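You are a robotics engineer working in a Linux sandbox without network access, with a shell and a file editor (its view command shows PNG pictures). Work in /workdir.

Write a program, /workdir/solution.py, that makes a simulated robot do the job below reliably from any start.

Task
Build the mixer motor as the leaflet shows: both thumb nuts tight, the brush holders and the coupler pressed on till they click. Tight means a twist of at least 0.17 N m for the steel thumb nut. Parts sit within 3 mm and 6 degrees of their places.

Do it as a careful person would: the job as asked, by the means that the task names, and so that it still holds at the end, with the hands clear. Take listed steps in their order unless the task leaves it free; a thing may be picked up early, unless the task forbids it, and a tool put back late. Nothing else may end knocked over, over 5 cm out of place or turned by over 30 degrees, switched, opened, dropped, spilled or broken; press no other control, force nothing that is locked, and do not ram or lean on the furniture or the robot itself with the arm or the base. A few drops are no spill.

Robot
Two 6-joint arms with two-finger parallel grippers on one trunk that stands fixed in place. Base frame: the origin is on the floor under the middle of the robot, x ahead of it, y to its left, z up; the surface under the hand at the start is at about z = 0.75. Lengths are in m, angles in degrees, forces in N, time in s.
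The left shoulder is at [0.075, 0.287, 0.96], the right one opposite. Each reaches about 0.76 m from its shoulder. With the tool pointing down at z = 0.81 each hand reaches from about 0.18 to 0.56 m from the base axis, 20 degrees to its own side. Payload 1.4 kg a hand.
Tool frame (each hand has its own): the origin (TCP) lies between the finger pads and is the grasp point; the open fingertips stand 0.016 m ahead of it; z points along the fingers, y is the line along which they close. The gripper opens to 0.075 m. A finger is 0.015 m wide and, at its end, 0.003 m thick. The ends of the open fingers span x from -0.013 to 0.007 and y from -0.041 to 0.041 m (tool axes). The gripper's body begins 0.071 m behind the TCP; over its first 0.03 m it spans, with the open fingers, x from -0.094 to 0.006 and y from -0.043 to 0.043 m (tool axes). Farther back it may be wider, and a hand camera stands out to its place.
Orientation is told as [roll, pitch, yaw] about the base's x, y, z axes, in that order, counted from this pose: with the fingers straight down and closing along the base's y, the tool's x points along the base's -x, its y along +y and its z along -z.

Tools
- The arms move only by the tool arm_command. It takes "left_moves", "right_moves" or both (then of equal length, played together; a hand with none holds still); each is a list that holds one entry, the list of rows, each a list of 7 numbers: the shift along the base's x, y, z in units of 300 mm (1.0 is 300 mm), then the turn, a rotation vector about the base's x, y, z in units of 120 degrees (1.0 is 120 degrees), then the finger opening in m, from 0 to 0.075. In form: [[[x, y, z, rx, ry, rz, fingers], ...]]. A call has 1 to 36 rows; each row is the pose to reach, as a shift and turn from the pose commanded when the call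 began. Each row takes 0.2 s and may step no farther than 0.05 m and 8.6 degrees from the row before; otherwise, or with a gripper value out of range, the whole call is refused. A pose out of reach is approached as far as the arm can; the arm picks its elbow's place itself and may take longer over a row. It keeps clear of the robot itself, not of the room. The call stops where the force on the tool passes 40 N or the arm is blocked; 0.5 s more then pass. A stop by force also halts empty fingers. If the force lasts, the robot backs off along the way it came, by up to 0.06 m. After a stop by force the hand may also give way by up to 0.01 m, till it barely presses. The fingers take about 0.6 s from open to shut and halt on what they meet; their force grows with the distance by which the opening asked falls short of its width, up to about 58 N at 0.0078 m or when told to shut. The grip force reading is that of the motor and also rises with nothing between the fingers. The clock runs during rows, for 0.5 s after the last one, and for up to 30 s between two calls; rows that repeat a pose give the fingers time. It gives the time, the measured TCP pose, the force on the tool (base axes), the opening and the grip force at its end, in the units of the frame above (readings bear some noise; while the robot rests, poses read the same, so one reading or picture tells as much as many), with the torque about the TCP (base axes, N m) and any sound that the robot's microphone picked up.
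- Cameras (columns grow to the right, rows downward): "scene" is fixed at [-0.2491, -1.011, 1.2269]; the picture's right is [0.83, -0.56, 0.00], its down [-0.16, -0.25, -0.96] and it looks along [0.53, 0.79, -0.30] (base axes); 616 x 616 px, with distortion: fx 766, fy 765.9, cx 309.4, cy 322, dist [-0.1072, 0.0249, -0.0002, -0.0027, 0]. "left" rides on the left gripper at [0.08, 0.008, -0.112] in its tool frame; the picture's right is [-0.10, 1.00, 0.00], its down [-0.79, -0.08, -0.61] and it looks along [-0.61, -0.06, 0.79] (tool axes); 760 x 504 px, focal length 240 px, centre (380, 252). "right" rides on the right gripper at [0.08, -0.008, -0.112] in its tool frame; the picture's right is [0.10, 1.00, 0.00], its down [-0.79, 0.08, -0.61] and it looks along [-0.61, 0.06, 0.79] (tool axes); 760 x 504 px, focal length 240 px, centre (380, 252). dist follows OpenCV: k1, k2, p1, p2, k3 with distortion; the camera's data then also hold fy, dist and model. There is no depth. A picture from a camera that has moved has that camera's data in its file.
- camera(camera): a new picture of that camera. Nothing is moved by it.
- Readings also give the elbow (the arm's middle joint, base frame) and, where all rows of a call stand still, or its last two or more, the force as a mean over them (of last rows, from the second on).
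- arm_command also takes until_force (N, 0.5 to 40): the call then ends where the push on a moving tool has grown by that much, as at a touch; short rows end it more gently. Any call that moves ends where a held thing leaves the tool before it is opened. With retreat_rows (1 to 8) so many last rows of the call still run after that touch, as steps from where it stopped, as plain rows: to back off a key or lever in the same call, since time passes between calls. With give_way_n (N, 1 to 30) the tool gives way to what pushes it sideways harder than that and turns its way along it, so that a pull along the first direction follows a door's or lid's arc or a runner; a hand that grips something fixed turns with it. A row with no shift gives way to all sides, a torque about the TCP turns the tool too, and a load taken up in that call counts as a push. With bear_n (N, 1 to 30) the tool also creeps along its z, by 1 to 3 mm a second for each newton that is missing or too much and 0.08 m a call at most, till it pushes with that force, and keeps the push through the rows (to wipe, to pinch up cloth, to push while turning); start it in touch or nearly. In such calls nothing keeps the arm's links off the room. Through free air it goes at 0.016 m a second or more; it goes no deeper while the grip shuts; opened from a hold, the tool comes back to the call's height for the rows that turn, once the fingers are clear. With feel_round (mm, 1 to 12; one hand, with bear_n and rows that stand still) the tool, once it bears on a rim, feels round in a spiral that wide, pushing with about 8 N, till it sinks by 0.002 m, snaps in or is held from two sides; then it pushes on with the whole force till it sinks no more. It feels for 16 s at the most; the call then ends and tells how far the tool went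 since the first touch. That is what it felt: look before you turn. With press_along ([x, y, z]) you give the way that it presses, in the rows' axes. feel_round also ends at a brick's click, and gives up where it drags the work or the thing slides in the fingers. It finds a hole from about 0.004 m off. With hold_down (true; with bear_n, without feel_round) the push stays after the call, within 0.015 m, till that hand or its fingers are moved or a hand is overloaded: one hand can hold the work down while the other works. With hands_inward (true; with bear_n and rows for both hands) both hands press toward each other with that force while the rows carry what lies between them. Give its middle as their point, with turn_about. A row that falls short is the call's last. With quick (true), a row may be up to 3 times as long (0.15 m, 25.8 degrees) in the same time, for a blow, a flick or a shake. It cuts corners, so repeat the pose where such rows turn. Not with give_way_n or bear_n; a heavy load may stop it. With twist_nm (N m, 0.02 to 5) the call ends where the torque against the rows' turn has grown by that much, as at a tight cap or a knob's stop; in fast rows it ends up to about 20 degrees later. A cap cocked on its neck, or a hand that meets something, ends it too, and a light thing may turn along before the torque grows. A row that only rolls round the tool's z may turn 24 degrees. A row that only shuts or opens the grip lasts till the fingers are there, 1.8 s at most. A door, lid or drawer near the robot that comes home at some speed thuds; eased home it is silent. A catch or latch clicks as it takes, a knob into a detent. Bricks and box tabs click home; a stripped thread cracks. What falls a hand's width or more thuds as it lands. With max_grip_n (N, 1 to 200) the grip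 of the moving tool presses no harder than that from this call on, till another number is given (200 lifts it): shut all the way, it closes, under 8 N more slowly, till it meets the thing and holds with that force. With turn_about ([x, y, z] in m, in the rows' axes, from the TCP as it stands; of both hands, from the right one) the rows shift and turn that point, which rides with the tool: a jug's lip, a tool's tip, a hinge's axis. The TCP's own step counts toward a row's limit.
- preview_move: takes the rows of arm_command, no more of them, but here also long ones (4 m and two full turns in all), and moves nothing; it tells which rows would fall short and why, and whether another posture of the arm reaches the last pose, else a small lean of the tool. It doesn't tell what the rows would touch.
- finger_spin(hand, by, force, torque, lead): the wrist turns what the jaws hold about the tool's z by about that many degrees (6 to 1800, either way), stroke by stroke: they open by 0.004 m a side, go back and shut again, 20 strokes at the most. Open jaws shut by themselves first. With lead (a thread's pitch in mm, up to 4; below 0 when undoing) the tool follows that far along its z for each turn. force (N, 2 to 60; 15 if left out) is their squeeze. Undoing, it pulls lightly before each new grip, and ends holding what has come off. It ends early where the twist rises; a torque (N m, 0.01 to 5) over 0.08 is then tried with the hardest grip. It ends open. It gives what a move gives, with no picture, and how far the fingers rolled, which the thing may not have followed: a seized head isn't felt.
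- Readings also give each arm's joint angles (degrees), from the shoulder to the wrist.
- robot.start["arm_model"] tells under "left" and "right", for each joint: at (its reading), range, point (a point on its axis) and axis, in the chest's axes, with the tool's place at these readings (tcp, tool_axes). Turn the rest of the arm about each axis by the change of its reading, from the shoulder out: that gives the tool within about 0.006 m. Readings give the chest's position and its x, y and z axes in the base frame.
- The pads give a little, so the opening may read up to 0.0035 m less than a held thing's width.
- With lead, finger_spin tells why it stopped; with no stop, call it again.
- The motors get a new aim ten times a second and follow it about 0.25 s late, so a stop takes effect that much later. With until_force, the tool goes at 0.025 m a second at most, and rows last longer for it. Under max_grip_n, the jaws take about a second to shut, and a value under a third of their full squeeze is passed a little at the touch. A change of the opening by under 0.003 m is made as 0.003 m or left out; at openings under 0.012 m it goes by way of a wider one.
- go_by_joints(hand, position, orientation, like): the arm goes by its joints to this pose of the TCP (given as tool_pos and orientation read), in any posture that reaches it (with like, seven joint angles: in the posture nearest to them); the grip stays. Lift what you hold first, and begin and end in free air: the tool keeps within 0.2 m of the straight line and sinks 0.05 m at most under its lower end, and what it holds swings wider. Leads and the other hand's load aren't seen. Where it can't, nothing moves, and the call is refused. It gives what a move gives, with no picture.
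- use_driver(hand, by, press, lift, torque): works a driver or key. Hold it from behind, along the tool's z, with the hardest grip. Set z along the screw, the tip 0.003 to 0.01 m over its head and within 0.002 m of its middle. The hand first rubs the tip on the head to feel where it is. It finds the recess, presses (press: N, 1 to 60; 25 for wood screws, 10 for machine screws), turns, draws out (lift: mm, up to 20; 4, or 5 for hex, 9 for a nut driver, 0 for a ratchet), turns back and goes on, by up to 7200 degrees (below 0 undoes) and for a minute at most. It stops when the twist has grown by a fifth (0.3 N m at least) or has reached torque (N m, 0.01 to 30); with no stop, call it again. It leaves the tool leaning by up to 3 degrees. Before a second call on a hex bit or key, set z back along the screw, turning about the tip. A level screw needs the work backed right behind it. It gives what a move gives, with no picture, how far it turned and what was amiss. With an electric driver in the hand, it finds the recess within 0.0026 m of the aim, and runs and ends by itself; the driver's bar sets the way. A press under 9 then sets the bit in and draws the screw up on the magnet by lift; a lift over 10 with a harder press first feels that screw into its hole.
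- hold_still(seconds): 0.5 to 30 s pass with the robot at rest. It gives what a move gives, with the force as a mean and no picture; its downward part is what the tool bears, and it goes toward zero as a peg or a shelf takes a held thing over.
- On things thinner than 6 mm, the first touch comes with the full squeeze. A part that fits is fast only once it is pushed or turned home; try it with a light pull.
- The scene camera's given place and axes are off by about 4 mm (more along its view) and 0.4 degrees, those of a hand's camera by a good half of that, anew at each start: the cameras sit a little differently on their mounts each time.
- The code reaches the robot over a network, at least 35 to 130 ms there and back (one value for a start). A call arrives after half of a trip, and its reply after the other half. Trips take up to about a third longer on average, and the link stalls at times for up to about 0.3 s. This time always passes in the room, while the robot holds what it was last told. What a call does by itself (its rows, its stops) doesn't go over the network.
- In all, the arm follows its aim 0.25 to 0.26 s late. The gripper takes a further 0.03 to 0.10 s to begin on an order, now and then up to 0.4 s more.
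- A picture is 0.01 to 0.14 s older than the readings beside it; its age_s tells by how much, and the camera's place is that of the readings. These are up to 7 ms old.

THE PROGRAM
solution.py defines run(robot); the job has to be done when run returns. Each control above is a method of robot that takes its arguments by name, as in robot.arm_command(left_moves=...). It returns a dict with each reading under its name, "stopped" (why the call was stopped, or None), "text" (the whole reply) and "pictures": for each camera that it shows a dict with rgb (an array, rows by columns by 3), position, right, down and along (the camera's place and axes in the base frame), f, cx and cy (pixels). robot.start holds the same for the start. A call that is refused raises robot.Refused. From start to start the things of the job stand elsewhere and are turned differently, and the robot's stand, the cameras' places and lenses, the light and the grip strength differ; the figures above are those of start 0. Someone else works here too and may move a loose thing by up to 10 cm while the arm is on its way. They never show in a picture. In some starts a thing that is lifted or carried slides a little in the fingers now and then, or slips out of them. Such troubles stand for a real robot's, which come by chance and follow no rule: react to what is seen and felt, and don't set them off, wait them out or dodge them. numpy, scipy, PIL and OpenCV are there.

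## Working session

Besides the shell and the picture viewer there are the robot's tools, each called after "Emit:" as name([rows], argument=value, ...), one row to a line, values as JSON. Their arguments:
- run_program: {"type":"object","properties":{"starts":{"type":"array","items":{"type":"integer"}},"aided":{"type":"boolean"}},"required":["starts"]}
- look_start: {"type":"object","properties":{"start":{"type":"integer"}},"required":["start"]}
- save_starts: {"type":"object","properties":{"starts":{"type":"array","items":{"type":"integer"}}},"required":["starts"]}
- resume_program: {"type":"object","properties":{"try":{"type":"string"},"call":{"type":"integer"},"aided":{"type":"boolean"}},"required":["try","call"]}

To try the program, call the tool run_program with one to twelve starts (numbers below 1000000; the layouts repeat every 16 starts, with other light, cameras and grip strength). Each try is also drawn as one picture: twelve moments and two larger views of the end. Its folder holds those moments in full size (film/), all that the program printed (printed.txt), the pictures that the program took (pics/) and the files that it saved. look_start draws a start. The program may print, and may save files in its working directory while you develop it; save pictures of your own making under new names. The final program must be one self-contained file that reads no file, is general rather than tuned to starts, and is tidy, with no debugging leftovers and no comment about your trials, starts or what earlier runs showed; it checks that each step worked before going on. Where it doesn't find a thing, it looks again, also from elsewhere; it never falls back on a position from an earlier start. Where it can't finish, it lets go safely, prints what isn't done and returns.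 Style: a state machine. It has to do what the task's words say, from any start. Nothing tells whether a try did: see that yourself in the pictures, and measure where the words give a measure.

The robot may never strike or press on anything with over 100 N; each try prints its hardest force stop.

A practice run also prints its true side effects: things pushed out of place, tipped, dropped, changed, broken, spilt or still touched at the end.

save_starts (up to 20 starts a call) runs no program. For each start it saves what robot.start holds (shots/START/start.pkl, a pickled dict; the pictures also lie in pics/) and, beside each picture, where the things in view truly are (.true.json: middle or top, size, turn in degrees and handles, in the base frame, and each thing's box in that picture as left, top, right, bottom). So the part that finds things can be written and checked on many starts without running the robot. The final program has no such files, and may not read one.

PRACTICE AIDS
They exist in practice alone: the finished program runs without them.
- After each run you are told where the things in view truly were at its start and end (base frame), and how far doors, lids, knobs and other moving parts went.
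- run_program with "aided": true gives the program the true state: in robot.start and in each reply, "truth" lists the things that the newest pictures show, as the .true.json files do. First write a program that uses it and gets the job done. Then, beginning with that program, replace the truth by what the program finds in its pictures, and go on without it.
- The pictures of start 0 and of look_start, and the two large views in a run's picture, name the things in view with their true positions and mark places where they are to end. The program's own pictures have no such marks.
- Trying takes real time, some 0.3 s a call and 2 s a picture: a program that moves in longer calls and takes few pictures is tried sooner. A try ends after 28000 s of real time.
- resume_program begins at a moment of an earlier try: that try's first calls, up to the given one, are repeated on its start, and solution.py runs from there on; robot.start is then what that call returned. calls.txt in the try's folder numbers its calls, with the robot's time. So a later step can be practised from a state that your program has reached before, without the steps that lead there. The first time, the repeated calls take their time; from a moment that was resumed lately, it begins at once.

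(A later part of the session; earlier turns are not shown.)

```bash
cd /workdir; cat src/g_*.py src/h_*.py
```

```text
# ---------------------------------------------------------------- fitting models to pictures

ON_BENCH = np.array([20, 20, 0.3, 0.1, 0.1, 20.0])      # how far a pose may be off, in mm and degrees
AS_SEEN = np.array([2.5, 2.5, 1.2, 0.25, 0.25, 10])     # the same for a known thing, with the camera's error
FOUND = 0.22                                            # a thing counts as seen from this match on


class Sighting:
    """The edges of one thing that should show in one view."""

    def __init__(self, view, thing, others=()):
        self.view, shape = view, thing.kind.shape
        points, tangents = shape.outline(carry(inverse(thing.pose), view.eye))
        placed = carry(thing.pose, points)
        keep = view.covers(placed)
        if keep.any():
            keep[keep] = ~view.behind(placed[keep], in_line(view.eye, thing, others))
        self.share = keep.mean()
        self.points, self.tangents = points[keep], tangents[keep]
        run = (view.slopes(placed[keep]) @ (self.tangents @ thing.pose[:3, :3].T)[..., None])[..., 0]
        self.weights = np.minimum(length(run) * shape.spacing * MM / 2.5, 1)
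        self.along = unit(run)
        self.across = self.along[:, ::-1] * [1, -1]
        self.size = self.weights.sum()

    def scores(self, poses):
        """For each pose, how much of the outline lies on edges of the right direction."""
        pick = slice(None, None, len(self.points) // 120 + 1)
        field = sample(self.view.edge_field, self.view.project(carry(poses, self.points[pick])))
        x, y = self.across[pick].T
        return (field * np.c_[x * x - y * y, 2 * x * y]).sum(-1) @ self.weights[pick] * pick.step

    def misses(self, T, reach):
        """Pixels from each model point to the edge that fits it best, and how clear that edge is."""
        steps = np.arange(-reach - 1, reach + 1.01, 0.5)
        line = self.view.project(carry(T, self.points))[:, None] + steps[:, None] * self.across[:, None]
        tones = sum(sample(self.view.tones, line + k * self.along[:, None]) / 3 / TONE_SCALE for k in (-0.8, 0, 0.8))
        slope = length(tones[:, 2:] - tones[:, :-2])
        before, here, after = slope[:, :-2], slope[:, 1:-1], slope[:, 2:]
        miss = steps[2:-2] + 0.25 * (before - after) / np.minimum(before + after - 2 * here, -1e-9)
        clear = ((here > before) & (here >= after)) * here ** 2 / (here ** 2 + 0.07 ** 2)
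        best = np.arange(len(miss)), (clear * here ** 0.3 * np.exp(-0.5 * (miss / (0.6 * reach)) ** 2)).argmax(1)
        return np.clip(miss[best], -reach, reach), clear[best]

    def terms(self, T, reach):
        """Normal equations for a step (mm, degrees) of T."""
        miss, clear = self.misses(T, reach)
        placed = carry(T, self.points)
        J = (self.across[:, None] @ self.view.slopes(placed))[:, 0]
        J = np.c_[J, np.cross(placed - T[:3, 3], J)] * STEP
        weighted = J.T * (self.weights * clear / (1 + (miss / (0.3 * reach)) ** 2))
        return weighted @ J, weighted @ miss

    def match(self, T):
        """The weight of the model points that lie on an edge, beyond those that would by chance."""
        miss, clear = self.misses(T, 2.5)
        close = max(0.6, 0.4 * MM * self.view.focal / self.view.local(T[:3, 3])[2])
        return self.weights @ (clear * (1.4 * np.exp(-0.5 * (miss / close) ** 2) - 0.4))


def in_line(eye, thing, others):
    """Those of the others that may stand between eye and thing."""
    sight, found = thing.middle - eye, []
    for other in others:
        to_other = other.middle - eye
        along = np.clip(to_other @ sight / (sight @ sight), 0, 1)
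        if other is not thing and length(to_other - along * sight) < other.kind.extent + thing.kind.extent:
            found.append(other)
    return found


def sightings(thing, views, others=(), most=6):
    """The views that show most of the thing."""
    near = [view for view in views if view.local(thing.middle)[2] > 0.03 and length(view.eye - thing.middle) < 0.6]
    found = [Sighting(view, thing, others) for view in near if view.covers(thing.skin[::5]).any()]
    return sorted((s for s in found if s.size > (4 if s.share > 0.25 else 50)), key=lambda s: -s.size)[:most]


def refine(thing, seen, spread, reaches=(3, 2.5, 2, 1.5, 1.5), expected=None, axes=np.eye(3)):
    """Moves the thing onto the edges seen. spread, in the given axes, tells how far it may be from expected."""
    if not seen:
        return 0.0
    expected = thing.pose if expected is None else expected
    frame = np.kron(np.eye(2), axes)
    prior, slack = frame @ np.diag(spread ** -2.0) @ frame.T, np.diag(VIEW_SLACK[:3] ** -2)
    shifts = np.zeros((len(seen), 3))
    for reach in reaches:
        H, g, own = prior.copy(), prior @ (gap(thing.pose, expected) / STEP), []
        for sighting, shift in zip(seen, shifts):
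            Hv, gv = sighting.terms(shifted(thing.pose, shift * MM), reach)
            K = np.linalg.solve(Hv[:3, :3] + slack, np.c_[Hv[:3], gv[:3] - slack @ shift]) * (len(seen) > 1)
            H, g = H + Hv - Hv[:, :3] @ K[:, :6], g + gv - Hv[:, :3] @ K[:, 6]
            own.append(K)
        step = np.linalg.solve(H, g)
        thing.pose = nudged(thing.pose, step * STEP)
        shifts += [K[:, 6] - K[:, :6] @ step for K in own]
    matches = [s.match(shifted(thing.pose, shift * MM)) for s, shift in zip(seen, shifts)]
    return sum(matches) / sum(s.size for s in seen)


def steps_grid(*axes):
    """All pose steps that combine the given values (mm and degrees)."""
    return np.stack(np.meshgrid(*axes, indexing="ij"), -1).reshape(-1, 6) * STEP


def either_way(limit, step):
    return step * np.arange(-round(limit / step), round(limit / step) + 1)


def best_of(poses, seen):
    return poses[np.argmax(sum(sighting.scores(poses) for sighting in seen))]


def relocate(thing, views, others=(), reach=6.0):
    """Finds a thing on the bench near where it is thought to be. Returns how well it matches (0 to 1)."""
    seen = sightings(thing, views, others)
    if not seen:
        return 0.0
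    fine = np.degrees(1.5 * MM / thing.kind.radius)
    turns = either_way(min(fine * max(3, reach / 1.5), 25), fine) if thing.turns else [0]
    shifts = either_way(reach, 1.0 if reach < 8 else 1.5)
    thing.pose = best_of(nudged(thing.settled, steps_grid(shifts, shifts, [0], [0], [0], turns)), seen[:3])
    return refine(thing, sightings(thing, [s.view for s in seen], others) or seen, ON_BENCH)


def see_again(thing, view, others, reaches):
    """Finds a thing in one view, the nearest likeness first. Its pose takes in what the view's own place is off by."""
    before, best = thing.settled, (0.0, thing.pose)
    for reach in reaches:
        thing.pose = before
        relocate(thing, [view], others, reach)
        match = refine(thing, sightings(thing, [view], others), AS_SEEN, (2, 1.5, 1.5), before)
        if match > max(best[0] + 0.15, FOUND):
            best = match, thing.pose
        if match > 2 * FOUND:
            break
    thing.pose = best[1]
    return best[0]


def calibrate_by_things(views, calibrations, things, earlier):
    """Bundle adjustment on the things' edges, on top of the earlier equations: it ties the views to the bench."""
    seen = [sightings(thing, views, things, 8) for thing in things]
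    moved = np.zeros(6 * len(views))
    for reach in (2.5, 2, 1.5, 1.5):
        information, pull, solutions = earlier[0].copy(), earlier[1] - earlier[0] @ moved, []
        for thing, own in zip(things, seen):
            H, link = np.diag(ON_BENCH ** -2.0), np.zeros((len(moved), 6))
            g = H @ (gap(thing.pose, thing.settled) / STEP)
            for sighting in own:
                Hv, gv = sighting.terms(thing.pose, reach)
                lever, at = -np.eye(6), 6 * views.index(sighting.view) + np.arange(6)
                lever[:3, 3:] = np.cross(np.eye(3), thing.pose[:3, 3] - sighting.view.eye) * np.radians(1) / MM
                information[np.ix_(at, at)] += lever.T @ Hv @ lever
                pull[at] += lever.T @ gv
                H, g, link[at] = H + Hv, g + gv, lever.T @ Hv
            solutions.append(np.linalg.solve(H, np.c_[link.T, g]))
            information, pull = information - link @ solutions[-1][:, :-1], pull - link @ solutions[-1][:, -1]
        steps = adjust_cameras(views, calibrations, information, pull).ravel()
        moved += steps
        for thing, solution in zip(things, solutions):
            thing.pose = nudged(thing.pose, (solution[:, -1] - solution[:, :-1] @ steps) * STEP)


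# ---------------------------------------------------------------- finding things on the bench

WORK_AREA = np.array([[0.15, -0.58], [0.74, 0.58]])
LEDGES = {"peg board": PLANK, "frame": PLATE_TOP, "motor": PLATE_TOP}       # mm; other things may lie on these


class Relief:
    """The edges of several views, laid onto level planes over an area of the bench."""

    CELL = 2 * MM
    RIM = 56        # cells added all round, so that a thing may reach beyond the area

    def __init__(self, views, area):
        self.corner = area[0] - self.RIM * self.CELL
        self.inner = np.ceil((area[1] - area[0]) / self.CELL).astype(int)
        self.size = self.inner + 2 * self.RIM
        cells = np.stack(np.meshgrid(*map(np.arange, self.size)), -1)[::4, ::4]
        ground = np.dstack([self.corner + cells * self.CELL, np.full(cells.shape[:2], BENCH + 0.012)])
        cover = sum(view.sees(ground) * self.trust(view, ground) for view in views) + 0.15
        self.cover = cv2.resize(cv2.blur(cover, (3, 3)).astype(np.float32), tuple(self.size))[..., None]
        self.edges, self.levels = [np.concatenate(part) for part in zip(*map(self.edges_of, views))], {}

    @staticmethod
    def trust(view, points):
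        """Rises to 1 with the number of pixels on a square millimetre."""
        depth = np.maximum(view.local(points)[..., 2], 0.02)
        return np.minimum((view.focal * 1.2 * MM) ** 2 * (view.eye[2] - BENCH) / depth ** 3, 1)

    def edges_of(self, view):
        """Each edge point's place on the bench, its shift for a metre of height, its normal and its weight."""
        pixels, normal, weight = view.edgels
        rays, beside = view.rays(pixels), view.rays(pixels + np.c_[-np.sin(normal), np.cos(normal)])
        keep = (rays[:, 2] < -0.25) & (view.open_field[pixels[:, 1].astype(int), pixels[:, 0].astype(int)] > 0)
        slant, next_slant = (r[keep, :2] / r[keep, 2:] for r in (rays, beside))
        height = view.eye[2] - BENCH
        spots, run = view.eye[:2] - slant * height, (next_slant - slant) * height
        weight = weight[keep] * length(run) / self.CELL * self.trust(view, np.c_[spots, np.full(len(spots), BENCH)])
        near = (spots > self.corner).all(1) & (spots < self.corner + self.size * self.CELL).all(1)
        keep = near & (length(spots - view.eye[:2]) < 0.45)
        return spots[keep], slant[keep], np.arctan2(run[keep, 1], run[keep, 0]), weight[keep]

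    def level(self, k):
        if k not in self.levels:
            spots, slant, direction, weight = self.edges
            cells = (spots + slant * k * self.CELL - self.corner) / self.CELL
            field = gather(cells, direction, weight, tuple(self.size[::-1]), 0.55) / self.cover
            self.levels[k] = cv2.split(field)
        return self.levels[k]

    def sweep(self, kind, T):
        """For each cell, how well the level edges of a thing lying like T over that cell fit."""
        points, tangents = kind.shape.outline(carry(inverse(T), [0.002, 0.001, BENCH + 2]))
        points, tangents = carry(T, points) - BENCH * UP, tangents @ T[:3, :3].T
        flat = np.flatnonzero((np.abs(tangents[:, 2]) < 0.5) & (points[:, 2] > 2 * MM))
        flat = flat[np.linspace(0, len(flat) - 1, min(len(flat), 56)).astype(int)]
        total = np.zeros(self.inner[::-1], np.float32)
        for (i, j, k), (x, y) in zip(np.round(points[flat] / self.CELL).astype(int), unit(tangents[flat, :2])):
            for field, share in zip(self.level(k), (x * x - y * y, 2 * x * y)):
                cv2.scaleAdd(field[self.RIM + j:, self.RIM + i:][:self.inner[1], :self.inner[0]], share, total, total)
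        return total / len(flat)

    def candidates(self, kind, rest, count):
        """Things of the kind, resting so, where they fit best."""
        period = kind.period if rest[0] != 90 else 180 if kind.reversible else 360
        yaws = spaced(0, period, min(np.degrees(3 * MM / kind.extent), 15))[:-1] if period else [0]
        best, best_yaw = np.full(self.inner[::-1], -1, np.float32), np.zeros(self.inner[::-1], np.float32)
        for yaw in yaws:
            total = self.sweep(kind, kind.resting(rest, yaw, (0, 0)))
            best_yaw[total > best] = yaw
            np.maximum(best, total, out=best)
        rows, columns = np.nonzero((best >= cv2.dilate(best, np.ones((9, 9), np.uint8))) & (best > 0.04))
        order = np.argsort(-best[rows, columns])[:count]
        spots = self.corner + (np.c_[columns, rows][order] + self.RIM) * self.CELL
        return [Thing(kind, kind.resting(rest, yaw, spot), rest) for yaw, spot in zip(best_yaw[rows, columns][order], spots)]


def colour_fit(thing, views, others=()):
    """How like the thing's own colour its marked places look (0 to 1)."""
    shape, fits = thing.kind.shape, []
    if shape.marks is None:
        return 1.0
    marks = carry(thing.pose, shape.marks)
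    for view in views:
        shown = (view.covers(marks) & ~hidden(carry(inverse(thing.pose), view.eye), shape.marks, shape.solids, MM)
                 & ~view.behind(marks, in_line(view.eye, thing, others)))
        if shown.any():
            red, green, blue = np.log((np.median(view.colours(marks[shown]), 0) + 5) / (shape.colour + 5))
            fits.append(np.exp(-0.5 * ((green / 0.6) ** 2 + ((red - green) / 0.22) ** 2 + ((green - blue) / 0.27) ** 2)))
    return np.mean(fits) if fits else 0.5


def rate(thing, views, others=(), reach=3.0):
    """Settles the thing where it fits best nearby and rates it by edges and colour."""
    match = relocate(thing, views, others, reach)
    if match < FOUND:
        return match / 2
    return match * (0.4 + 0.6 * colour_fit(thing, [s.view for s in sightings(thing, views, others)], others))


def overlap(a, b):
    """Whether one of two things reaches well into the other; a peg may."""
    if length(a.middle - b.middle) > a.kind.extent + b.kind.extent:
        return False
    tests = [(b, a.skin)] if b.kind is BOARD else [(p, np.vstack([q.skin, q.middle])) for p, q in ((a, b), (b, a))]
    return any(depth_in(carry(inverse(p.pose), points), p.kind.shape.solids).max() > 2 * MM for p, points in tests)


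def depth_in(points, solids):
    """How deep each point lies in the solids; outside them, about minus its distance."""
    return np.max([-(points @ planes[:, :3].T + planes[:, 3]).max(-1) for planes in solids], 0)


def search(wanted, views, known, area=WORK_AREA, any_rest=False):
    """Looks for things of the wanted kinds beside the known ones, the large ones first."""
    relief, found = Relief(views, area), []
    for group in (KINDS[:2], KINDS[2:6], KINDS[6:]):
        rated, taken = [], known + found
        ledges = [(base, Relief(views, bounds(base.skin))) for base in taken
                  if base.kind.name in LEDGES and (any_rest or base.kind is BOARD) and within(base.skin, area).any()]
        for kind in (kind for kind in group if kind in wanted):
            for tip, lift in kind.rests if any_rest else kind.rests[:1]:
                things = relief.candidates(kind, (tip, lift), 3 * kind.count + 2 * len(wanted) // 3)
                things += [thing for base, ledge in ledges
                           for thing in ledge.candidates(kind, (tip, lift + LEDGES[base.kind.name]), 6 if any_rest else 2)
                           if stands_over(thing, base)]
                rated += [(rate(thing, views, taken), thing) for thing in things if not crowded(thing, taken)]
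        for rating, thing in sorted(rated, key=lambda pair: -pair[0]):
            room = sum(other.kind is thing.kind for other in found) < wanted.count(thing.kind)
            if rating > FOUND and room and not crowded(thing, known + found):
                found.append(thing)
    return found


def crowded(thing, others):
    return any(overlap(thing, other) for other in others)


def stands_over(thing, base):
    return depth_in(carry(inverse(base.pose), np.append(thing.middle[:2], BENCH + 4 * MM)), base.kind.shape.solids) > -MM


def bounds(points, margin=0.0):
    return np.array([points[:, :2].min(0) - margin, points[:, :2].max(0) + margin])


def within(points, area):
    return (points[..., :2] >= area[0]).all(-1) & (points[..., :2] <= area[1]).all(-1)
```

```bash
cd /workdir; cat src/i_*.py src/j_*.py
```

```text
# ---------------------------------------------------------------- moving a hand

ROW_UNITS = np.r_[np.full(3, 0.3), np.full(3, np.radians(120))]
ROW_TURN = np.radians(7)
MAX_ROWS = 36
MOTOR_STIFFNESS = np.array([78, 78, 78, 10, 10, 10])        # N m per radian
MOTOR_TURNS = np.eye(6)                                     # a motor that tilts its link tilts those beyond it too
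MOTOR_TURNS[1, 2] = MOTOR_TURNS[1, 3] = MOTOR_TURNS[2, 3] = 1


class Setback(Exception):
    """Something did not go as meant; the job goes on from a fresh look."""


def rows_needed(step, pace):
    return np.maximum(length(step[..., :3]) / pace, length(step[..., 3:]) / ROW_TURN)


def straight(start, end, pace):
    """Poses, one a row, on the straight line to end."""
    step = gap(start, end)
    count = int(rows_needed(step, pace) * 0.999) + 1
    return nudged(start, step * np.arange(1, count + 1)[:, None] / count)


def swing(hand, start, end, pace):
    """Joint angles, one set a row, on the way between two postures; the ends are eased."""
    way = np.linspace(start, end, 41)
    tools = chain(hand, way)[0]
    effort = np.r_[0, np.cumsum(rows_needed(gap(tools[:-1], tools[1:]), pace) + 1e-6)]
    marks = np.linspace(0, effort[-1], int(effort[-1] + 0.5) + 2)[1:]
    marks = np.insert(marks, -1, marks[-1] - marks[0] / 4)
    return start + np.interp(marks, effort, np.linspace(0, 1, 41))[:, None] * (end - start)


class Hand:
    """One arm: what it reads, what it was told, and what it holds."""

    def __init__(self, robot, name, calibrations):
        self.robot, self.name, self.calibrations = robot, name, calibrations
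        self.clicks = 0
        self.note(robot.start)
        self.command, self.opening = self.read, min(self.width, WIDEST)
        self.lag = np.zeros(6)      # the command leads the reading by this step
        self.load = None            # the held thing, with its pose in the tool's axes
        self.gripped = None         # that pose when it was gripped or last slid

    def note(self, reply):
        turned = Rotation.from_euler("xyz", reply[f"{self.name}_orientation"], degrees=True)
        self.read = pose(turned.as_matrix() @ DOWN, reply[f"{self.name}_tool_pos"])
        self.joints = joints_for(self.name, self.read)
        self.width, self.force = reply[f"{self.name}_width"], np.array(reply[f"{self.name}_wrist_force"])
        self.twist = reply[f"{self.name}_torque"][2]
        self.stopped, self.text = reply.get("stopped"), reply.get("text", "")
        self.clicks += any(line.startswith("heard") and ("snap" in line or "click" in line) for line in self.text.splitlines())

    @property
    def calibration(self):
        return self.calibrations[self.name]

    @property
    def tool(self):
        """Where the tool truly is."""
        return self.calibration.tool_at(self.joints)

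    @property
    def held(self):
        return Thing(self.load.kind, self.tool @ self.load.pose)

    @property
    def grips(self):
        """Whether something keeps the fingers from closing as far as they were told."""
        return self.width > self.opening + 3 * MM

    def as_read(self, T):
        return chain(self.name, self.calibration.joints_for(T))[0]

    def look(self):
        picture = self.robot.camera(camera=self.name)["pictures"][self.name]
        return View(picture, self.calibration, self.joints, float(np.clip(self.width, 0, WIDEST)))

    def send(self, commands, **options):
        """Plays commanded poses, one a row, and passes over a few that are out of reach. Tells whether it got through."""
        skips = 0
        while len(commands):
            commands = np.vstack([straight(a, b, 0.049) for a, b in zip([self.command, *commands], commands)])
            steps = gap(self.command, commands[:MAX_ROWS])
            count = max(1, np.cumprod(length(steps[:, 3:]) < np.radians(120)).sum())
            rows = np.c_[steps[:count] / ROW_UNITS, np.full(count, self.opening)]
            self.note(self.robot.arm_command(**{f"{self.name}_moves": [rows.tolist()]}, **options))
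            short = re.search(r"out of reach.*?row (\d+)", self.text)
            self.command = commands[count - 1]
            if self.stopped or short:
                self.forget_command()
                skips += 1
            if self.stopped or skips > 6:
                return False
            commands = commands[int(short[1]) if short else count:]
        return True

    def forget_command(self):
        """After a stop the robot takes the place it has reached as its command."""
        self.command, self.lag = self.read, np.zeros(6)

    def move_freely(self, commands):
        if not self.send(commands):
            raise Setback(f"the {self.name} hand was stopped: {self.stopped or 'out of reach'}")
        lead = gap(self.read, self.command)
        if length(gap(self.read, commands[-1])[:3]) > 0.03:
            self.forget_command()
            raise Setback(f"the {self.name} hand fell short")
        self.lag = self.lag + 0.4 * (lead - self.lag)

    def follow(self, postures, pace=0.04):
        """Goes through free air by way of these joint angles."""
        legs = zip([joints_for(self.name, self.command)] + postures, postures)
        self.move_freely(chain(self.name, np.vstack([swing(self.name, a, b, pace) for a, b in legs]))[0])

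    def aim(self, T):
        """The command that should bring the tool to T."""
        return nudged(self.as_read(T), self.lag)

    def glide(self, T, pace=0.015):
        self.move_freely(straight(self.command, self.aim(T), pace))

    def arrive(self, T, tolerance=MM, tries=4):
        """Glides to T until friction leaves the tool close enough."""
        for _ in range(tries):
            self.glide(T)
            if np.abs(gap(self.tool, T)[:3]).max() < tolerance:
                break

    def work_to(self, T, radius=0.0, pace=MM, linger=0):
        """Goes slowly toward T against whatever it meets, circling on the way to find a hole."""
        end = self.aim(T)
        way = np.array(list(straight(self.command, end, pace)) + [end] * linger)
        rows = np.arange(len(way))
        phase, size = 1.4 * rows, radius * np.minimum(1, rows[::-1] / 4)
        self.send(shifted(way, size[:, None] * np.c_[np.cos(phase), np.sin(phase), 0 * phase]))

    def push(self, T, point, force):
        """Has the tool, held up at T, push straight down at point (in its axes), by aiming each motor past its place."""
        q = self.calibration.joints_for(T)
        heights = carry(chain(self.name, q + 0.01 * np.vstack([np.zeros(6), MOTOR_TURNS]))[0], point[None])[:, 0, 2]
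        torques = -force * (heights[1:] - heights[0]) / np.radians(0.01)
        end = nudged(chain(self.name, q + np.degrees(torques / MOTOR_STIFFNESS) @ MOTOR_TURNS)[0], self.lag)
        return self.send(np.vstack([straight(self.command, end, 3.5 * MM), end[None]]))

    def set_fingers(self, opening):
        self.opening = float(np.clip(opening, 0, WIDEST))
        self.send(self.command[None])

    def grip(self, width):
        """Squeezes hard on something that should be this wide."""
        self.set_fingers(width - 9 * MM)
        if not self.grips or self.width > width + 3 * MM:
            raise Setback(f"the {self.name} hand has no proper hold")


# ---------------------------------------------------------------- the room as the robot knows it

FAR = 0.03      # clearances are measured up to this
WRIST = box_corners(-84, -4, 40, -280, -200)


def robot_cloud():
    """Points on the robot's own shelf, arm bases and mast, with the distance that it keeps from them."""
    shelf = [(x, y, 0.858) for x in spaced(0.08, 0.172, 0.02) for y in spaced(-0.445, 0.445, 0.012)]
    front = [(0.172, y, z) for z in (0.797, 0.812, 0.827, 0.842) for y in spaced(-0.445, 0.445, 0.012)]
    posts = [(*spot, z) for at in ((0.06, 0.3), (0.06, -0.3), (0, 0))
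             for spot in ring(0.05, 10, at) for z in spaced(0.86, 1.1, 0.025)]
    return np.array(shelf + front + posts)


def leaning_plane(spots):
    """x = a + b * y + c * height of the leaflet's face, and the spots on it."""
    terms = np.c_[np.ones(len(spots)), spots[:, 1], spots[:, 2] - BENCH]
    samples = np.random.default_rng(0).integers(len(spots), size=(300, 3))
    planes = (np.linalg.pinv(terms[samples]) @ spots[samples, :1])[..., 0]
    on_plane = np.abs(planes @ terms.T - spots[:, 0]) < 4 * MM
    on_plane = on_plane[np.argmax(on_plane.sum(1) * (np.abs(planes[:, 1]) < 0.6) * (np.abs(planes[:, 2]) < 1))]
    return np.linalg.lstsq(terms[on_plane], spots[on_plane, 0], rcond=None)[0], on_plane


def clutter_clouds(spots, things):
    """Points on whatever else stands on the bench, and on a guard line that carries on the leaflet's foot."""
    skins = np.vstack([thing.skin for thing in things])
    spots = spots[(spots[:, 2] > BENCH + 0.012) & (spots[:, 2] < BENCH + 0.4) & within(spots, np.array([[0.2, -0.8], [0.95, 0.8]]))]
    spots = spots[cKDTree(skins[:, :2]).query(spots[:, :2])[0] > 0.02]
    clouds, guard = [robot_cloud()], np.zeros((0, 3))
    if len(spots) > 40:
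        (a, b, c), on_plane = leaning_plane(spots)
        low, high = np.percentile(spots[on_plane, 1], [1, 99]) + [-0.04, 0.04]
        y, z = (grid.ravel() for grid in np.meshgrid(spaced(low, high, 0.012), spaced(0, 0.35, 0.012)))
        clouds.append(np.c_[a + b * y + c * z, y, BENCH + z])
        y, z = (grid.ravel() for grid in np.meshgrid(spaced(-0.6, 0.6, 0.015), spaced(0, 0.11, 0.015)))
        guard = np.c_[a + b * y + 0.02, y, BENCH + z][(y > high) | (z < 0.03)]
        spots = spots[~on_plane & (spots[:, 0] < a + b * spots[:, 1] + 0.06)]
    backed = cKDTree(spots).query(spots, 3)[0][:, -1] < 0.03
    clouds += [spaced(spot * [1, 1, 0] + BENCH * UP, spot, 0.012) for spot in spots[backed]]
    return np.vstack(clouds), guard


class Bulk:
    """The gripper, with what it holds, as convex pieces in the tool's axes."""

    def __init__(self, opening, load=None):
        pieces = gripper_pieces(opening) + CAMERA + [WRIST] + ([load.skin] if load else [])
        solids = gripper_solids(round(opening / MM)) + [half_spaces(piece) for piece in pieces[len(BODY) + 4:]]
        self.planes = np.vstack(solids).astype(np.float32)
        self.firsts = np.cumsum([0] + [len(planes) for planes in solids[:-1]])
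        self.corners = np.vstack(pieces)
        self.box = self.corners.min(0) - FAR, self.corners.max(0) + FAR

    def clearance(self, tools, cloud):
        """For each tool pose, the distance to the nearest point of the cloud."""
        corners, result = carry(tools, self.corners), np.full(len(tools), FAR)
        cloud = cloud[((cloud > corners.min((0, 1)) - FAR) & (cloud < corners.max((0, 1)) + FAR)).all(1)]
        for i, T in enumerate(tools):
            local = (cloud - T[:3, 3]) @ T[:3, :3]
            local = local[((local > self.box[0]) & (local < self.box[1])).all(1)].astype(np.float32)
            if len(local):
                outside = np.maximum.reduceat(self.planes[:, :3] @ local.T + self.planes[:, 3:], self.firsts)
                result[i] = min(result[i], outside.min())
        return result

    def height(self, tools, behind=np.inf):
        """How far the lowest corner is above the bench; only those with the tool's z under behind count."""
        return (tools[..., 2, :3] @ self.corners[self.corners[:, 2] < behind].T).min(-1) + tools[..., 2, 3] - BENCH


class World:
    """The loose parts, the motor as far as it is built, and what else is in the way."""

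    def __init__(self, things, spots, arms):
        self.arms = arms        # each hand's calibration
        self.shunned = []       # tool poses at which something has gone wrong
        self.things = [thing for thing in things if thing.kind is not FRAME]
        self.motor = next(thing for thing in things if thing.kind is FRAME)
        self.fitted = []        # things with their poses in the frame's axes
        self.clutter, self.guard = clutter_clouds(spots, things)
        ground = np.vstack([thing.skin[:, :2] for thing in things])
        self.area, self.outline = bounds(ground), half_spaces(ground)

    def inland(self, spots):
        """How far spots lie within the stretch that is surely bench, as things lay on it."""
        return -(spots @ self.outline[:, :2].T + self.outline[:, 2]).max(-1)

    def everything(self, *without):
        return [thing for thing in self.things + [self.motor] if thing not in without]

    def cloud(self, *without):
        return np.vstack([thing.skin for thing in self.everything(*without)] + [self.clutter, self.guard])

    def drop_guard(self, thing):
        """Gives up the guard line near a thing that cannot be had otherwise. Tells whether any of it was there."""
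        near = length(self.guard[:, :2] - thing.middle[:2]) < 0.14
        self.guard = self.guard[~near]
        return near.any()

    def add_fitted(self, part):
        self.fitted.append(part)
        shape = Shape(2.5).join(FRAME.shape, np.eye(4))
        for part in self.fitted:
            shape.join(part.kind.shape, part.pose)
        self.motor.kind = Kind("motor", shape, STUD_TOP, period=180)

    def missing(self):
        """The kind of each thing whose place is not known."""
        known = [thing.kind for thing in self.things + self.fitted] + [FRAME]
        return [kind for kind in KINDS for _ in range(kind.count - known.count(kind))]

    def update(self, views, area):
        """Forgets the things in the area that are not where they were, and looks there for the missing ones."""
        for thing in (thing for thing in self.everything() if within(thing.middle, area)):
            others, before = self.everything(thing), thing.pose
            if len(sightings(thing, views, others)) > 1 and relocate(thing, views, others) < FOUND:
                thing.pose = before
                if thing is self.motor:
                    self.find_motor(views, area)
                else:
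                    self.things.remove(thing)
        self.things += search(self.missing(), views, self.everything(), area, any_rest=True)

    def find_motor(self, views, area):
        for frame in search([FRAME], views, [], area):
            yaw = heading(self.motor.pose) + wrap(heading(frame.pose) - heading(self.motor.pose), 180)
            self.motor.pose = FRAME.resting(frame.rest, yaw, frame.middle[:2])

    def free_spots(self, thing, reserved, count=24):
        """Well-spread places on the bench with the most room for the thing and the fingers."""
        spots = spots_in(self.area, 0.012)
        spots = spots[self.inland(spots) > thing.kind.radius - 0.01]
        room = cKDTree(np.vstack([self.cloud(thing)[:, :2], *reserved])).query(spots)[0]
        room = np.minimum(room - max(thing.kind.radius + 0.006, 0.032), 0.032) - 0.005 * np.abs(spots[:, 1])
        chosen = []
        while len(chosen) < count and room.max() > 0:
            chosen.append(spots[np.argmax(room)])
            room[length(spots - chosen[-1]) < 0.05] = 0
        return chosen


def spots_in(area, step):
    return np.stack(np.meshgrid(*(spaced(a, b, step) for a, b in np.transpose(area))), -1).reshape(-1, 2)


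def raised(hand, q, height):
    """A posture near q with the tool at least this high, drawn in as far as the reach demands."""
    T = chain(hand, q)[0]
    inward = -about("z", q[0])[:, 0] * np.arange(0, 0.3, 0.01)[:, None]
    position = T[:3, 3] + max(0, height - T[2, 3]) * UP + inward
    eased = tool_axes(q[0], np.clip(q[3], 5, 35), q[4] / 2) @ about("z", -q[5])
    postures = joints_for(hand, np.stack([pose(R, position) for R in (T[:3, :3], eased)], 1).reshape(-1, 4, 4))
    detour = np.add.outer(length(inward), [0, 0.04]).ravel()
    return postures[np.argmin(detour + (joint_room(postures) < np.clip(joint_room(q), 2, 4)))]


def route(arm, start, end, cloud, bulk):
    """Postures by which the arm gets from one posture to another with room to spare, going no higher than it must."""
    hand, heights = arm.hand, (0.83, 0.87, 0.91, 0.95, 1.0)
    plans = [[]] + [[raised(hand, start, z), raised(hand, end, z)] for z in heights]
    plans += [[raised(hand, start, a), raised(hand, (start + end) / 2, 1.02), raised(hand, end, b)]
              for a in heights[::2] for b in heights[::2]]
    best = -np.inf, None
    for plan in plans:
        postures = [start] + plan + [end]
        tools = arm.tool_at(np.vstack([start] + [swing(hand, a, b, 0.015) for a, b in zip(postures, postures[1:])]))
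        room = np.minimum(bulk.clearance(tools, cloud), bulk.height(tools))
        gone = np.r_[0, np.cumsum(length(np.diff(tools[:, :3, 3], axis=0)))]
        needed = np.minimum(0.024, np.minimum(room[0] + 0.15 * gone, room[-1] + 0.15 * (gone[-1] - gone)))
        best = max(best, ((room - needed).min(), postures[1:]), key=lambda pair: pair[0])
        if best[0] > -2 * MM:
            break
    if best[0] < -0.016:
        raise Setback(f"the {hand} hand has no free way")
    return best[1]
```

```bash
cd /workdir; cat src/k_*.py
```

```text
# ---------------------------------------------------------------- choosing grasps

@dataclass(frozen=True)
class Pinch:
    """A way to hold a part, in mm: the point on its axis that is gripped, and how far ahead of the TCP that lies."""
    height: float
    depth: float
    width: float
    turn: float = 0         # 0: the fingers close along the part's y; 90: along its x
    steepest: float = 90    # degrees by which the tool may be pitched against the part's axis
    cost: float = 0
    aside: float = 0        # the point lies this far off the axis, along the part's y
    tip: float = 0          # the part is gripped as it lies when turned by this about its y


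PINCHES = {
    FRAME: [Pinch(24, 11, 20, turn=90, steepest=48, aside=SOCKET_Y), Pinch(24, 11, 20, turn=-90, steepest=48, aside=SOCKET_Y)],
    BEARING: [Pinch(7.5, 13, 26), Pinch(6, 12.5, 26, cost=1.0)],
    HOLDER: [Pinch(17, 11, 15.6, turn=90, steepest=32), Pinch(16, 12, 30, cost=1.0),
             Pinch(11.5, 11, 23, turn=90, steepest=44, tip=90), Pinch(11.5, 11, 23, turn=-90, steepest=44, tip=90)],
    BRASS: [Pinch(29, 8, 14), Pinch(21, 12, 14, cost=1.0)],
    STATOR: [Pinch(17, 4, 56, steepest=44)],
    ARMATURE: [Pinch(100, 0, 8), Pinch(85, 6, 8, cost=1.0)],
    BLUE: [Pinch(13, 9, 14), Pinch(11, 12, 14, cost=1.0)],
    BRIDGE: [Pinch(5, 13, 38, steepest=44), Pinch(6.5, 13, 38, steepest=44, cost=1.0)],
    NUT: [Pinch(9.5, 11, 25)],
    FAN: [Pinch(11, 10, 54, steepest=44)],
    COUPLER: [Pinch(10, 10, 30)],
}
PICK_GAP, RELEASE_GAP = 9 * MM, 5 * MM      # between an open finger and the part
REGRASP_COST = 4.0


@dataclass(eq=False)
class Grasp:
    pinch: Pinch
    pitch: float

    @property
    def width(self):
        return self.pinch.width * MM

    @property
    def tool(self):
        """The tool's pose in the part's axes."""
        pinch = self.pinch
        R = about("y", -pinch.tip) @ tool_axes(pinch.turn, self.pitch)
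        return pose(R, ([0, pinch.aside, pinch.height] - R @ [0.5, 0, pinch.depth]) * MM)


@lru_cache(maxsize=None)
def grasps_of(kind):
    pitches = np.r_[either_way(56, 4), -90, -78, -66, 66, 78, 90]
    return [Grasp(pinch, pitch) for pinch in PINCHES[kind] for pitch in pitches if abs(pitch) <= pinch.steepest]


def symmetries(kind, T):
    """The turns that leave the part, lying as at T, as it is."""
    if kind.period:
        yaws = np.arange(0, 360, kind.period)
    elif abs(T[2, 2]) > 0.9:
        yaws = np.arange(0, 360, 15)
    else:
        yaws = angle(T[2, 1], T[2, 0]) + np.array([0, 180])
    turns = pose(about("z", yaws))
    flipped = pose(about("y", 180), 2 * kind.middle)
    return np.vstack([turns, turns @ flipped]) if kind.reversible and abs(T[2, 2]) < 0.9 else turns


def shortfall(value, least, ample):
    """A cost that is 0 from ample on, 2 at least, and endless under that."""
    return np.where(value < least, np.inf, 2 * np.clip((ample - value) / (ample - least), 0, 1) ** 2)


class Placement:
    """One pose of a part, and what each grasp of each hand costs there."""

    def __init__(self, thing, rise, gap, least_room, cloud):
        self.thing, self.rise, self.gap, self.least_room, self.cloud = thing, rise, gap, least_room, cloud
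        self.grasps = grasps_of(thing.kind)
        self.tools = thing.pose @ symmetries(thing.kind, thing.pose)[:, None] @ np.array([g.tool for g in self.grasps])
        tilt = np.degrees(np.arccos(np.clip(-self.tools[..., 2, 2], -1, 1)))
        bulk = bulk_at(40)
        cost = ((tilt / 28) ** 2 + [grasp.pinch.cost / 2 for grasp in self.grasps]
                + shortfall(bulk.height(self.tools), 0, 1.5 * MM) + shortfall(bulk.height(self.tools, 0), 3 * MM, 12 * MM))
        self.costs = np.array([cost + reach_cost(hand, self.tools, rise) for hand in SIDES])
        self.best = self.costs.min(1).ravel()       # for each hand and grasp
        self.checked = False

    def check(self):
        """Adds the cost of what is in the way."""
        for pinch in PINCHES[self.thing.kind]:
            open_ = np.isfinite(self.costs).any(0) & [grasp.pinch == pinch for grasp in self.grasps]
            if open_.any():
                room = np.minimum(*(bulk_at(round(pinch.width + 2 * gap / MM)).clearance(self.tools[open_], self.cloud)
                                    for gap in (0, self.gap)))
                self.costs[:, open_] += shortfall(room, self.least_room, self.least_room + 9 * MM)
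        self.best, self.checked = self.costs.min(1).ravel(), True
        return self

    def tool_for(self, choice, near):
        """The best tool pose for this hand and grasp; of much the same ones, that with the least turn from near."""
        hand, grasp = divmod(choice, len(self.grasps))
        tools, costs = self.tools[:, grasp], self.costs[hand, :, grasp]
        return tools[np.argmin(costs + 0.15 * length(gap(near, tools)[:, 3:]))]


@lru_cache(maxsize=None)
def bulk_at(opening_mm):
    return Bulk(min(opening_mm * MM, WIDEST))


def reach_cost(hand, tools, rise):
    low, high = (joints_for(hand, shifted(tools, lift * UP)) for lift in (0, rise))
    room = np.minimum(joint_room(hand, low), joint_room(hand, high) + 1.5)
    return shortfall(room, 5, 16) + 0.1 * (low[..., 5] / 90) ** 2


@dataclass
class Move:
    """One carry: from where the thing is to a stop on the bench or to its seat."""
    hand: str
    grasp: Grasp
    source: Placement
    target: Placement
    choice: int
    cost: float


def plan_move(source, goals, stops):
    """The first carry of the cheapest way to one of the goals, by way of two stops at the most."""
    stops = lru_cache(stops)
    source.check()
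    while True:
        direct = (source.best + np.array([goal.best for goal in goals])).min(1)
        chains = [[goals[np.argmin(direct)]]]
        if direct.min() > REGRASP_COST + 1 and stops():
            chains += stop_chains(source, goals, stops())
        cost, best = min(((chain_cost([source] + way), way) for way in chains), key=lambda pair: pair[0])
        if not np.isfinite(cost):
            return None
        unchecked = [placement for placement in best if not placement.checked]
        if not unchecked:
            choice = int(np.argmin(source.best + best[0].best))
            hand, grasp = divmod(choice, len(source.grasps))
            return Move(list(SIDES)[hand], source.grasps[grasp], source, best[0], choice, cost)
        for placement in unchecked:
            placement.check()


def chain_cost(placements):
    return sum((a.best + b.best).min() + REGRASP_COST for a, b in zip(placements, placements[1:])) - REGRASP_COST


def stop_chains(source, goals, stops):
    """The cheapest way by one stop, and the cheapest by two."""
    at_stop = np.array([stop.best for stop in stops])
    to_stop = (source.best + at_stop).min(1)
    onward = np.array([(goal.best + at_stop).min(1) for goal in goals])
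    from_stop, goal = onward.min(0), onward.argmin(0)
    only = np.argmin(to_stop + from_stop)
    arrive, leave = to_stop[:, None] + at_stop, from_stop[:, None] + at_stop
    between = np.argmin(arrive.min(0) + leave.min(0))
    first, second = np.argmin(arrive[:, between]), np.argmin(leave[:, between])
    return [[stops[only], goals[goal[only]]], [stops[first], stops[second], goals[goal[second]]]]


def hover_rise(thing):
    """How far over its grasp the hand stops to look at a thing on the bench."""
    return min(thing.skin[:, 2].max() - BENCH, 0.038) + 0.016


def on_bench(thing, cloud, least_room):
    return Placement(thing, hover_rise(thing), PICK_GAP, least_room, cloud)


def stops_for(thing, world, reserved=()):
    """Placements on the bench where the thing may be put down, lying as it does or nearer upright."""
    kind, cloud, spots = thing.kind, world.cloud(thing), world.free_spots(thing, reserved)
    stops = []
    for tip, lift in (rest for rest in kind.rests if rest[0] <= min(thing.rest[0], 90) and kind is not ARMATURE):
        askew = (tip + 5, lift + 0.6) if tip < thing.rest[0] else (tip, lift)       # it rights itself when let go
        yaws = np.arange(0, 360 if askew[0] else kind.period or 1, 30 if tip or kind.period else 90)
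        stops += [on_bench(Thing(kind, kind.resting(askew, yaw, spot), (tip, lift)), cloud, 5 * MM)
                  for yaw, spot in product(yaws, spots)]
    return stops


def plan_aside(thing, world, reserved):
    """A carry that takes the thing away from the reserved spots."""
    stops = stops_for(thing, world, reserved)
    return plan_move(on_bench(thing, world.cloud(thing), 3 * MM), stops, lambda: []) if stops else None


# ---------------------------------------------------------------- bringing the frame within easy reach

PLATE = np.array([65, 45]) * MM


@dataclass
class Haul:
    """Sliding the frame over the bench by one of its sockets."""
    hand: str
    tool: np.ndarray
    shift: np.ndarray
    first: Move | None      # a carry that has to clear the way before


def stand_cost(frames, world):
    """How awkward it is to build the motor with the frame at each of these poses."""
    roots = np.array([arm_root(hand)[:2] for hand in SIDES])
    studs = carry(frames, np.array([[STUD_X, 0, 0], [-STUD_X, 0, 0]]) * MM)[..., None, :2]
    middles = frames[:, :2, 3]
    reach = length(middles[:, None] - roots)
    cost = excess(length(studs - roots).min(-1).max(-1), 0.44, 0.01) + excess(reach, 0.46, 0.09).sum(-1)
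    for armature in (thing.middle[:2] for thing in world.things if thing.kind is ARMATURE):
        cost += excess(reach[:, np.argmin(length(armature - roots))], 0.46, 0.04) + excess(0.13, length(middles - armature), 0.02)
    walls = np.vstack([world.clutter, world.guard])[:, :2]
    return cost + excess(0.15, cKDTree(walls).query(middles)[0], 0.025)


def excess(value, limit, unit):
    return (np.maximum(value - limit, 0) / unit) ** 2


def off_plate(frame, shifts, points):
    """For each shift, how near the frame's plate comes to the points on its way."""
    points = np.unique((carry(inverse(frame), points)[:, :2] / 0.004).round(), axis=0) * 0.004
    moves = shifts @ frame[:3, :2]
    return np.min([length(np.maximum(np.abs(points - share * moves[:, None]) - PLATE, 0)).min(1)
                   for share in np.linspace(0, 1, 9)], 0)


def plan_haul(world):
    """The haul that is most worth its while, if any is."""
    frame = world.motor.pose
    shifts = np.insert(spots_in([[-0.27, -0.27], [0.27, 0.27]], 0.015), 2, 0, axis=1)
    corners = carry(shifted(frame, shifts), np.c_[rectangle(*PLATE), np.zeros(4)])[..., :2]
    shifts = shifts[(world.inland(corners).min(1) > -0.005) & (length(shifts) > 0.02) & (length(shifts) < 0.28)]
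    blocks = {thing: off_plate(frame, shifts, thing.skin) < (0.012 if thing.kind is BOARD else 0.02) for thing in world.things}
    cost = stand_cost(shifted(frame, shifts), world) + 3 + 10 * length(shifts)
    for thing, blocked in blocks.items():
        cost[blocked] += np.inf if thing.kind in (BOARD, ARMATURE) else 1 + (thing.kind.radius / 0.025) ** 2
    staying = stand_cost(frame[None], world)[0]
    for _ in range(30):
        if not (cost < staying).any():
            return None
        best = np.argmin(cost)
        cost[best] = np.inf
        blockers = [thing for thing in world.things if blocks[thing][best]]
        way = shifted(frame, np.linspace(0, 1, 5)[:, None] * shifts[best])
        hand, tool = haul_grasp(way, world.cloud(world.motor, *blockers))
        if hand is None:
            continue
        swept = carry(way, np.insert(spots_in([-PLATE, PLATE], 0.015), 2, 0, axis=1))[..., :2].reshape(-1, 2)
        largest = max(blockers, key=lambda thing: thing.kind.radius, default=None)
        first = largest and plan_aside(largest, world, [swept])
        if first or not largest:
            return Haul(hand, tool, shifts[best], first)
        cost[blocks[largest]] = np.inf
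    return None


def haul_grasp(way, cloud):
    """The hand, and its first tool pose, that best keeps hold of a socket through these poses of the frame."""
    skin = FRAME.shape.skin
    skin = skin[(np.abs(skin[:, 1]) < 15 * MM) | (skin[:, 2] < 13.5 * MM)]
    stands = [Placement(Thing(FRAME, T), 0.03, RELEASE_GAP, 2 * MM, np.vstack([cloud, carry(T, skin)])).check() for T in way]
    costs = sum(stand.costs for stand in stands)
    hand, *grasp = np.unravel_index(np.argmin(costs), costs.shape)
    return list(SIDES)[hand] if np.isfinite(costs.min()) else None, stands[0].tools[tuple(grasp)]
```

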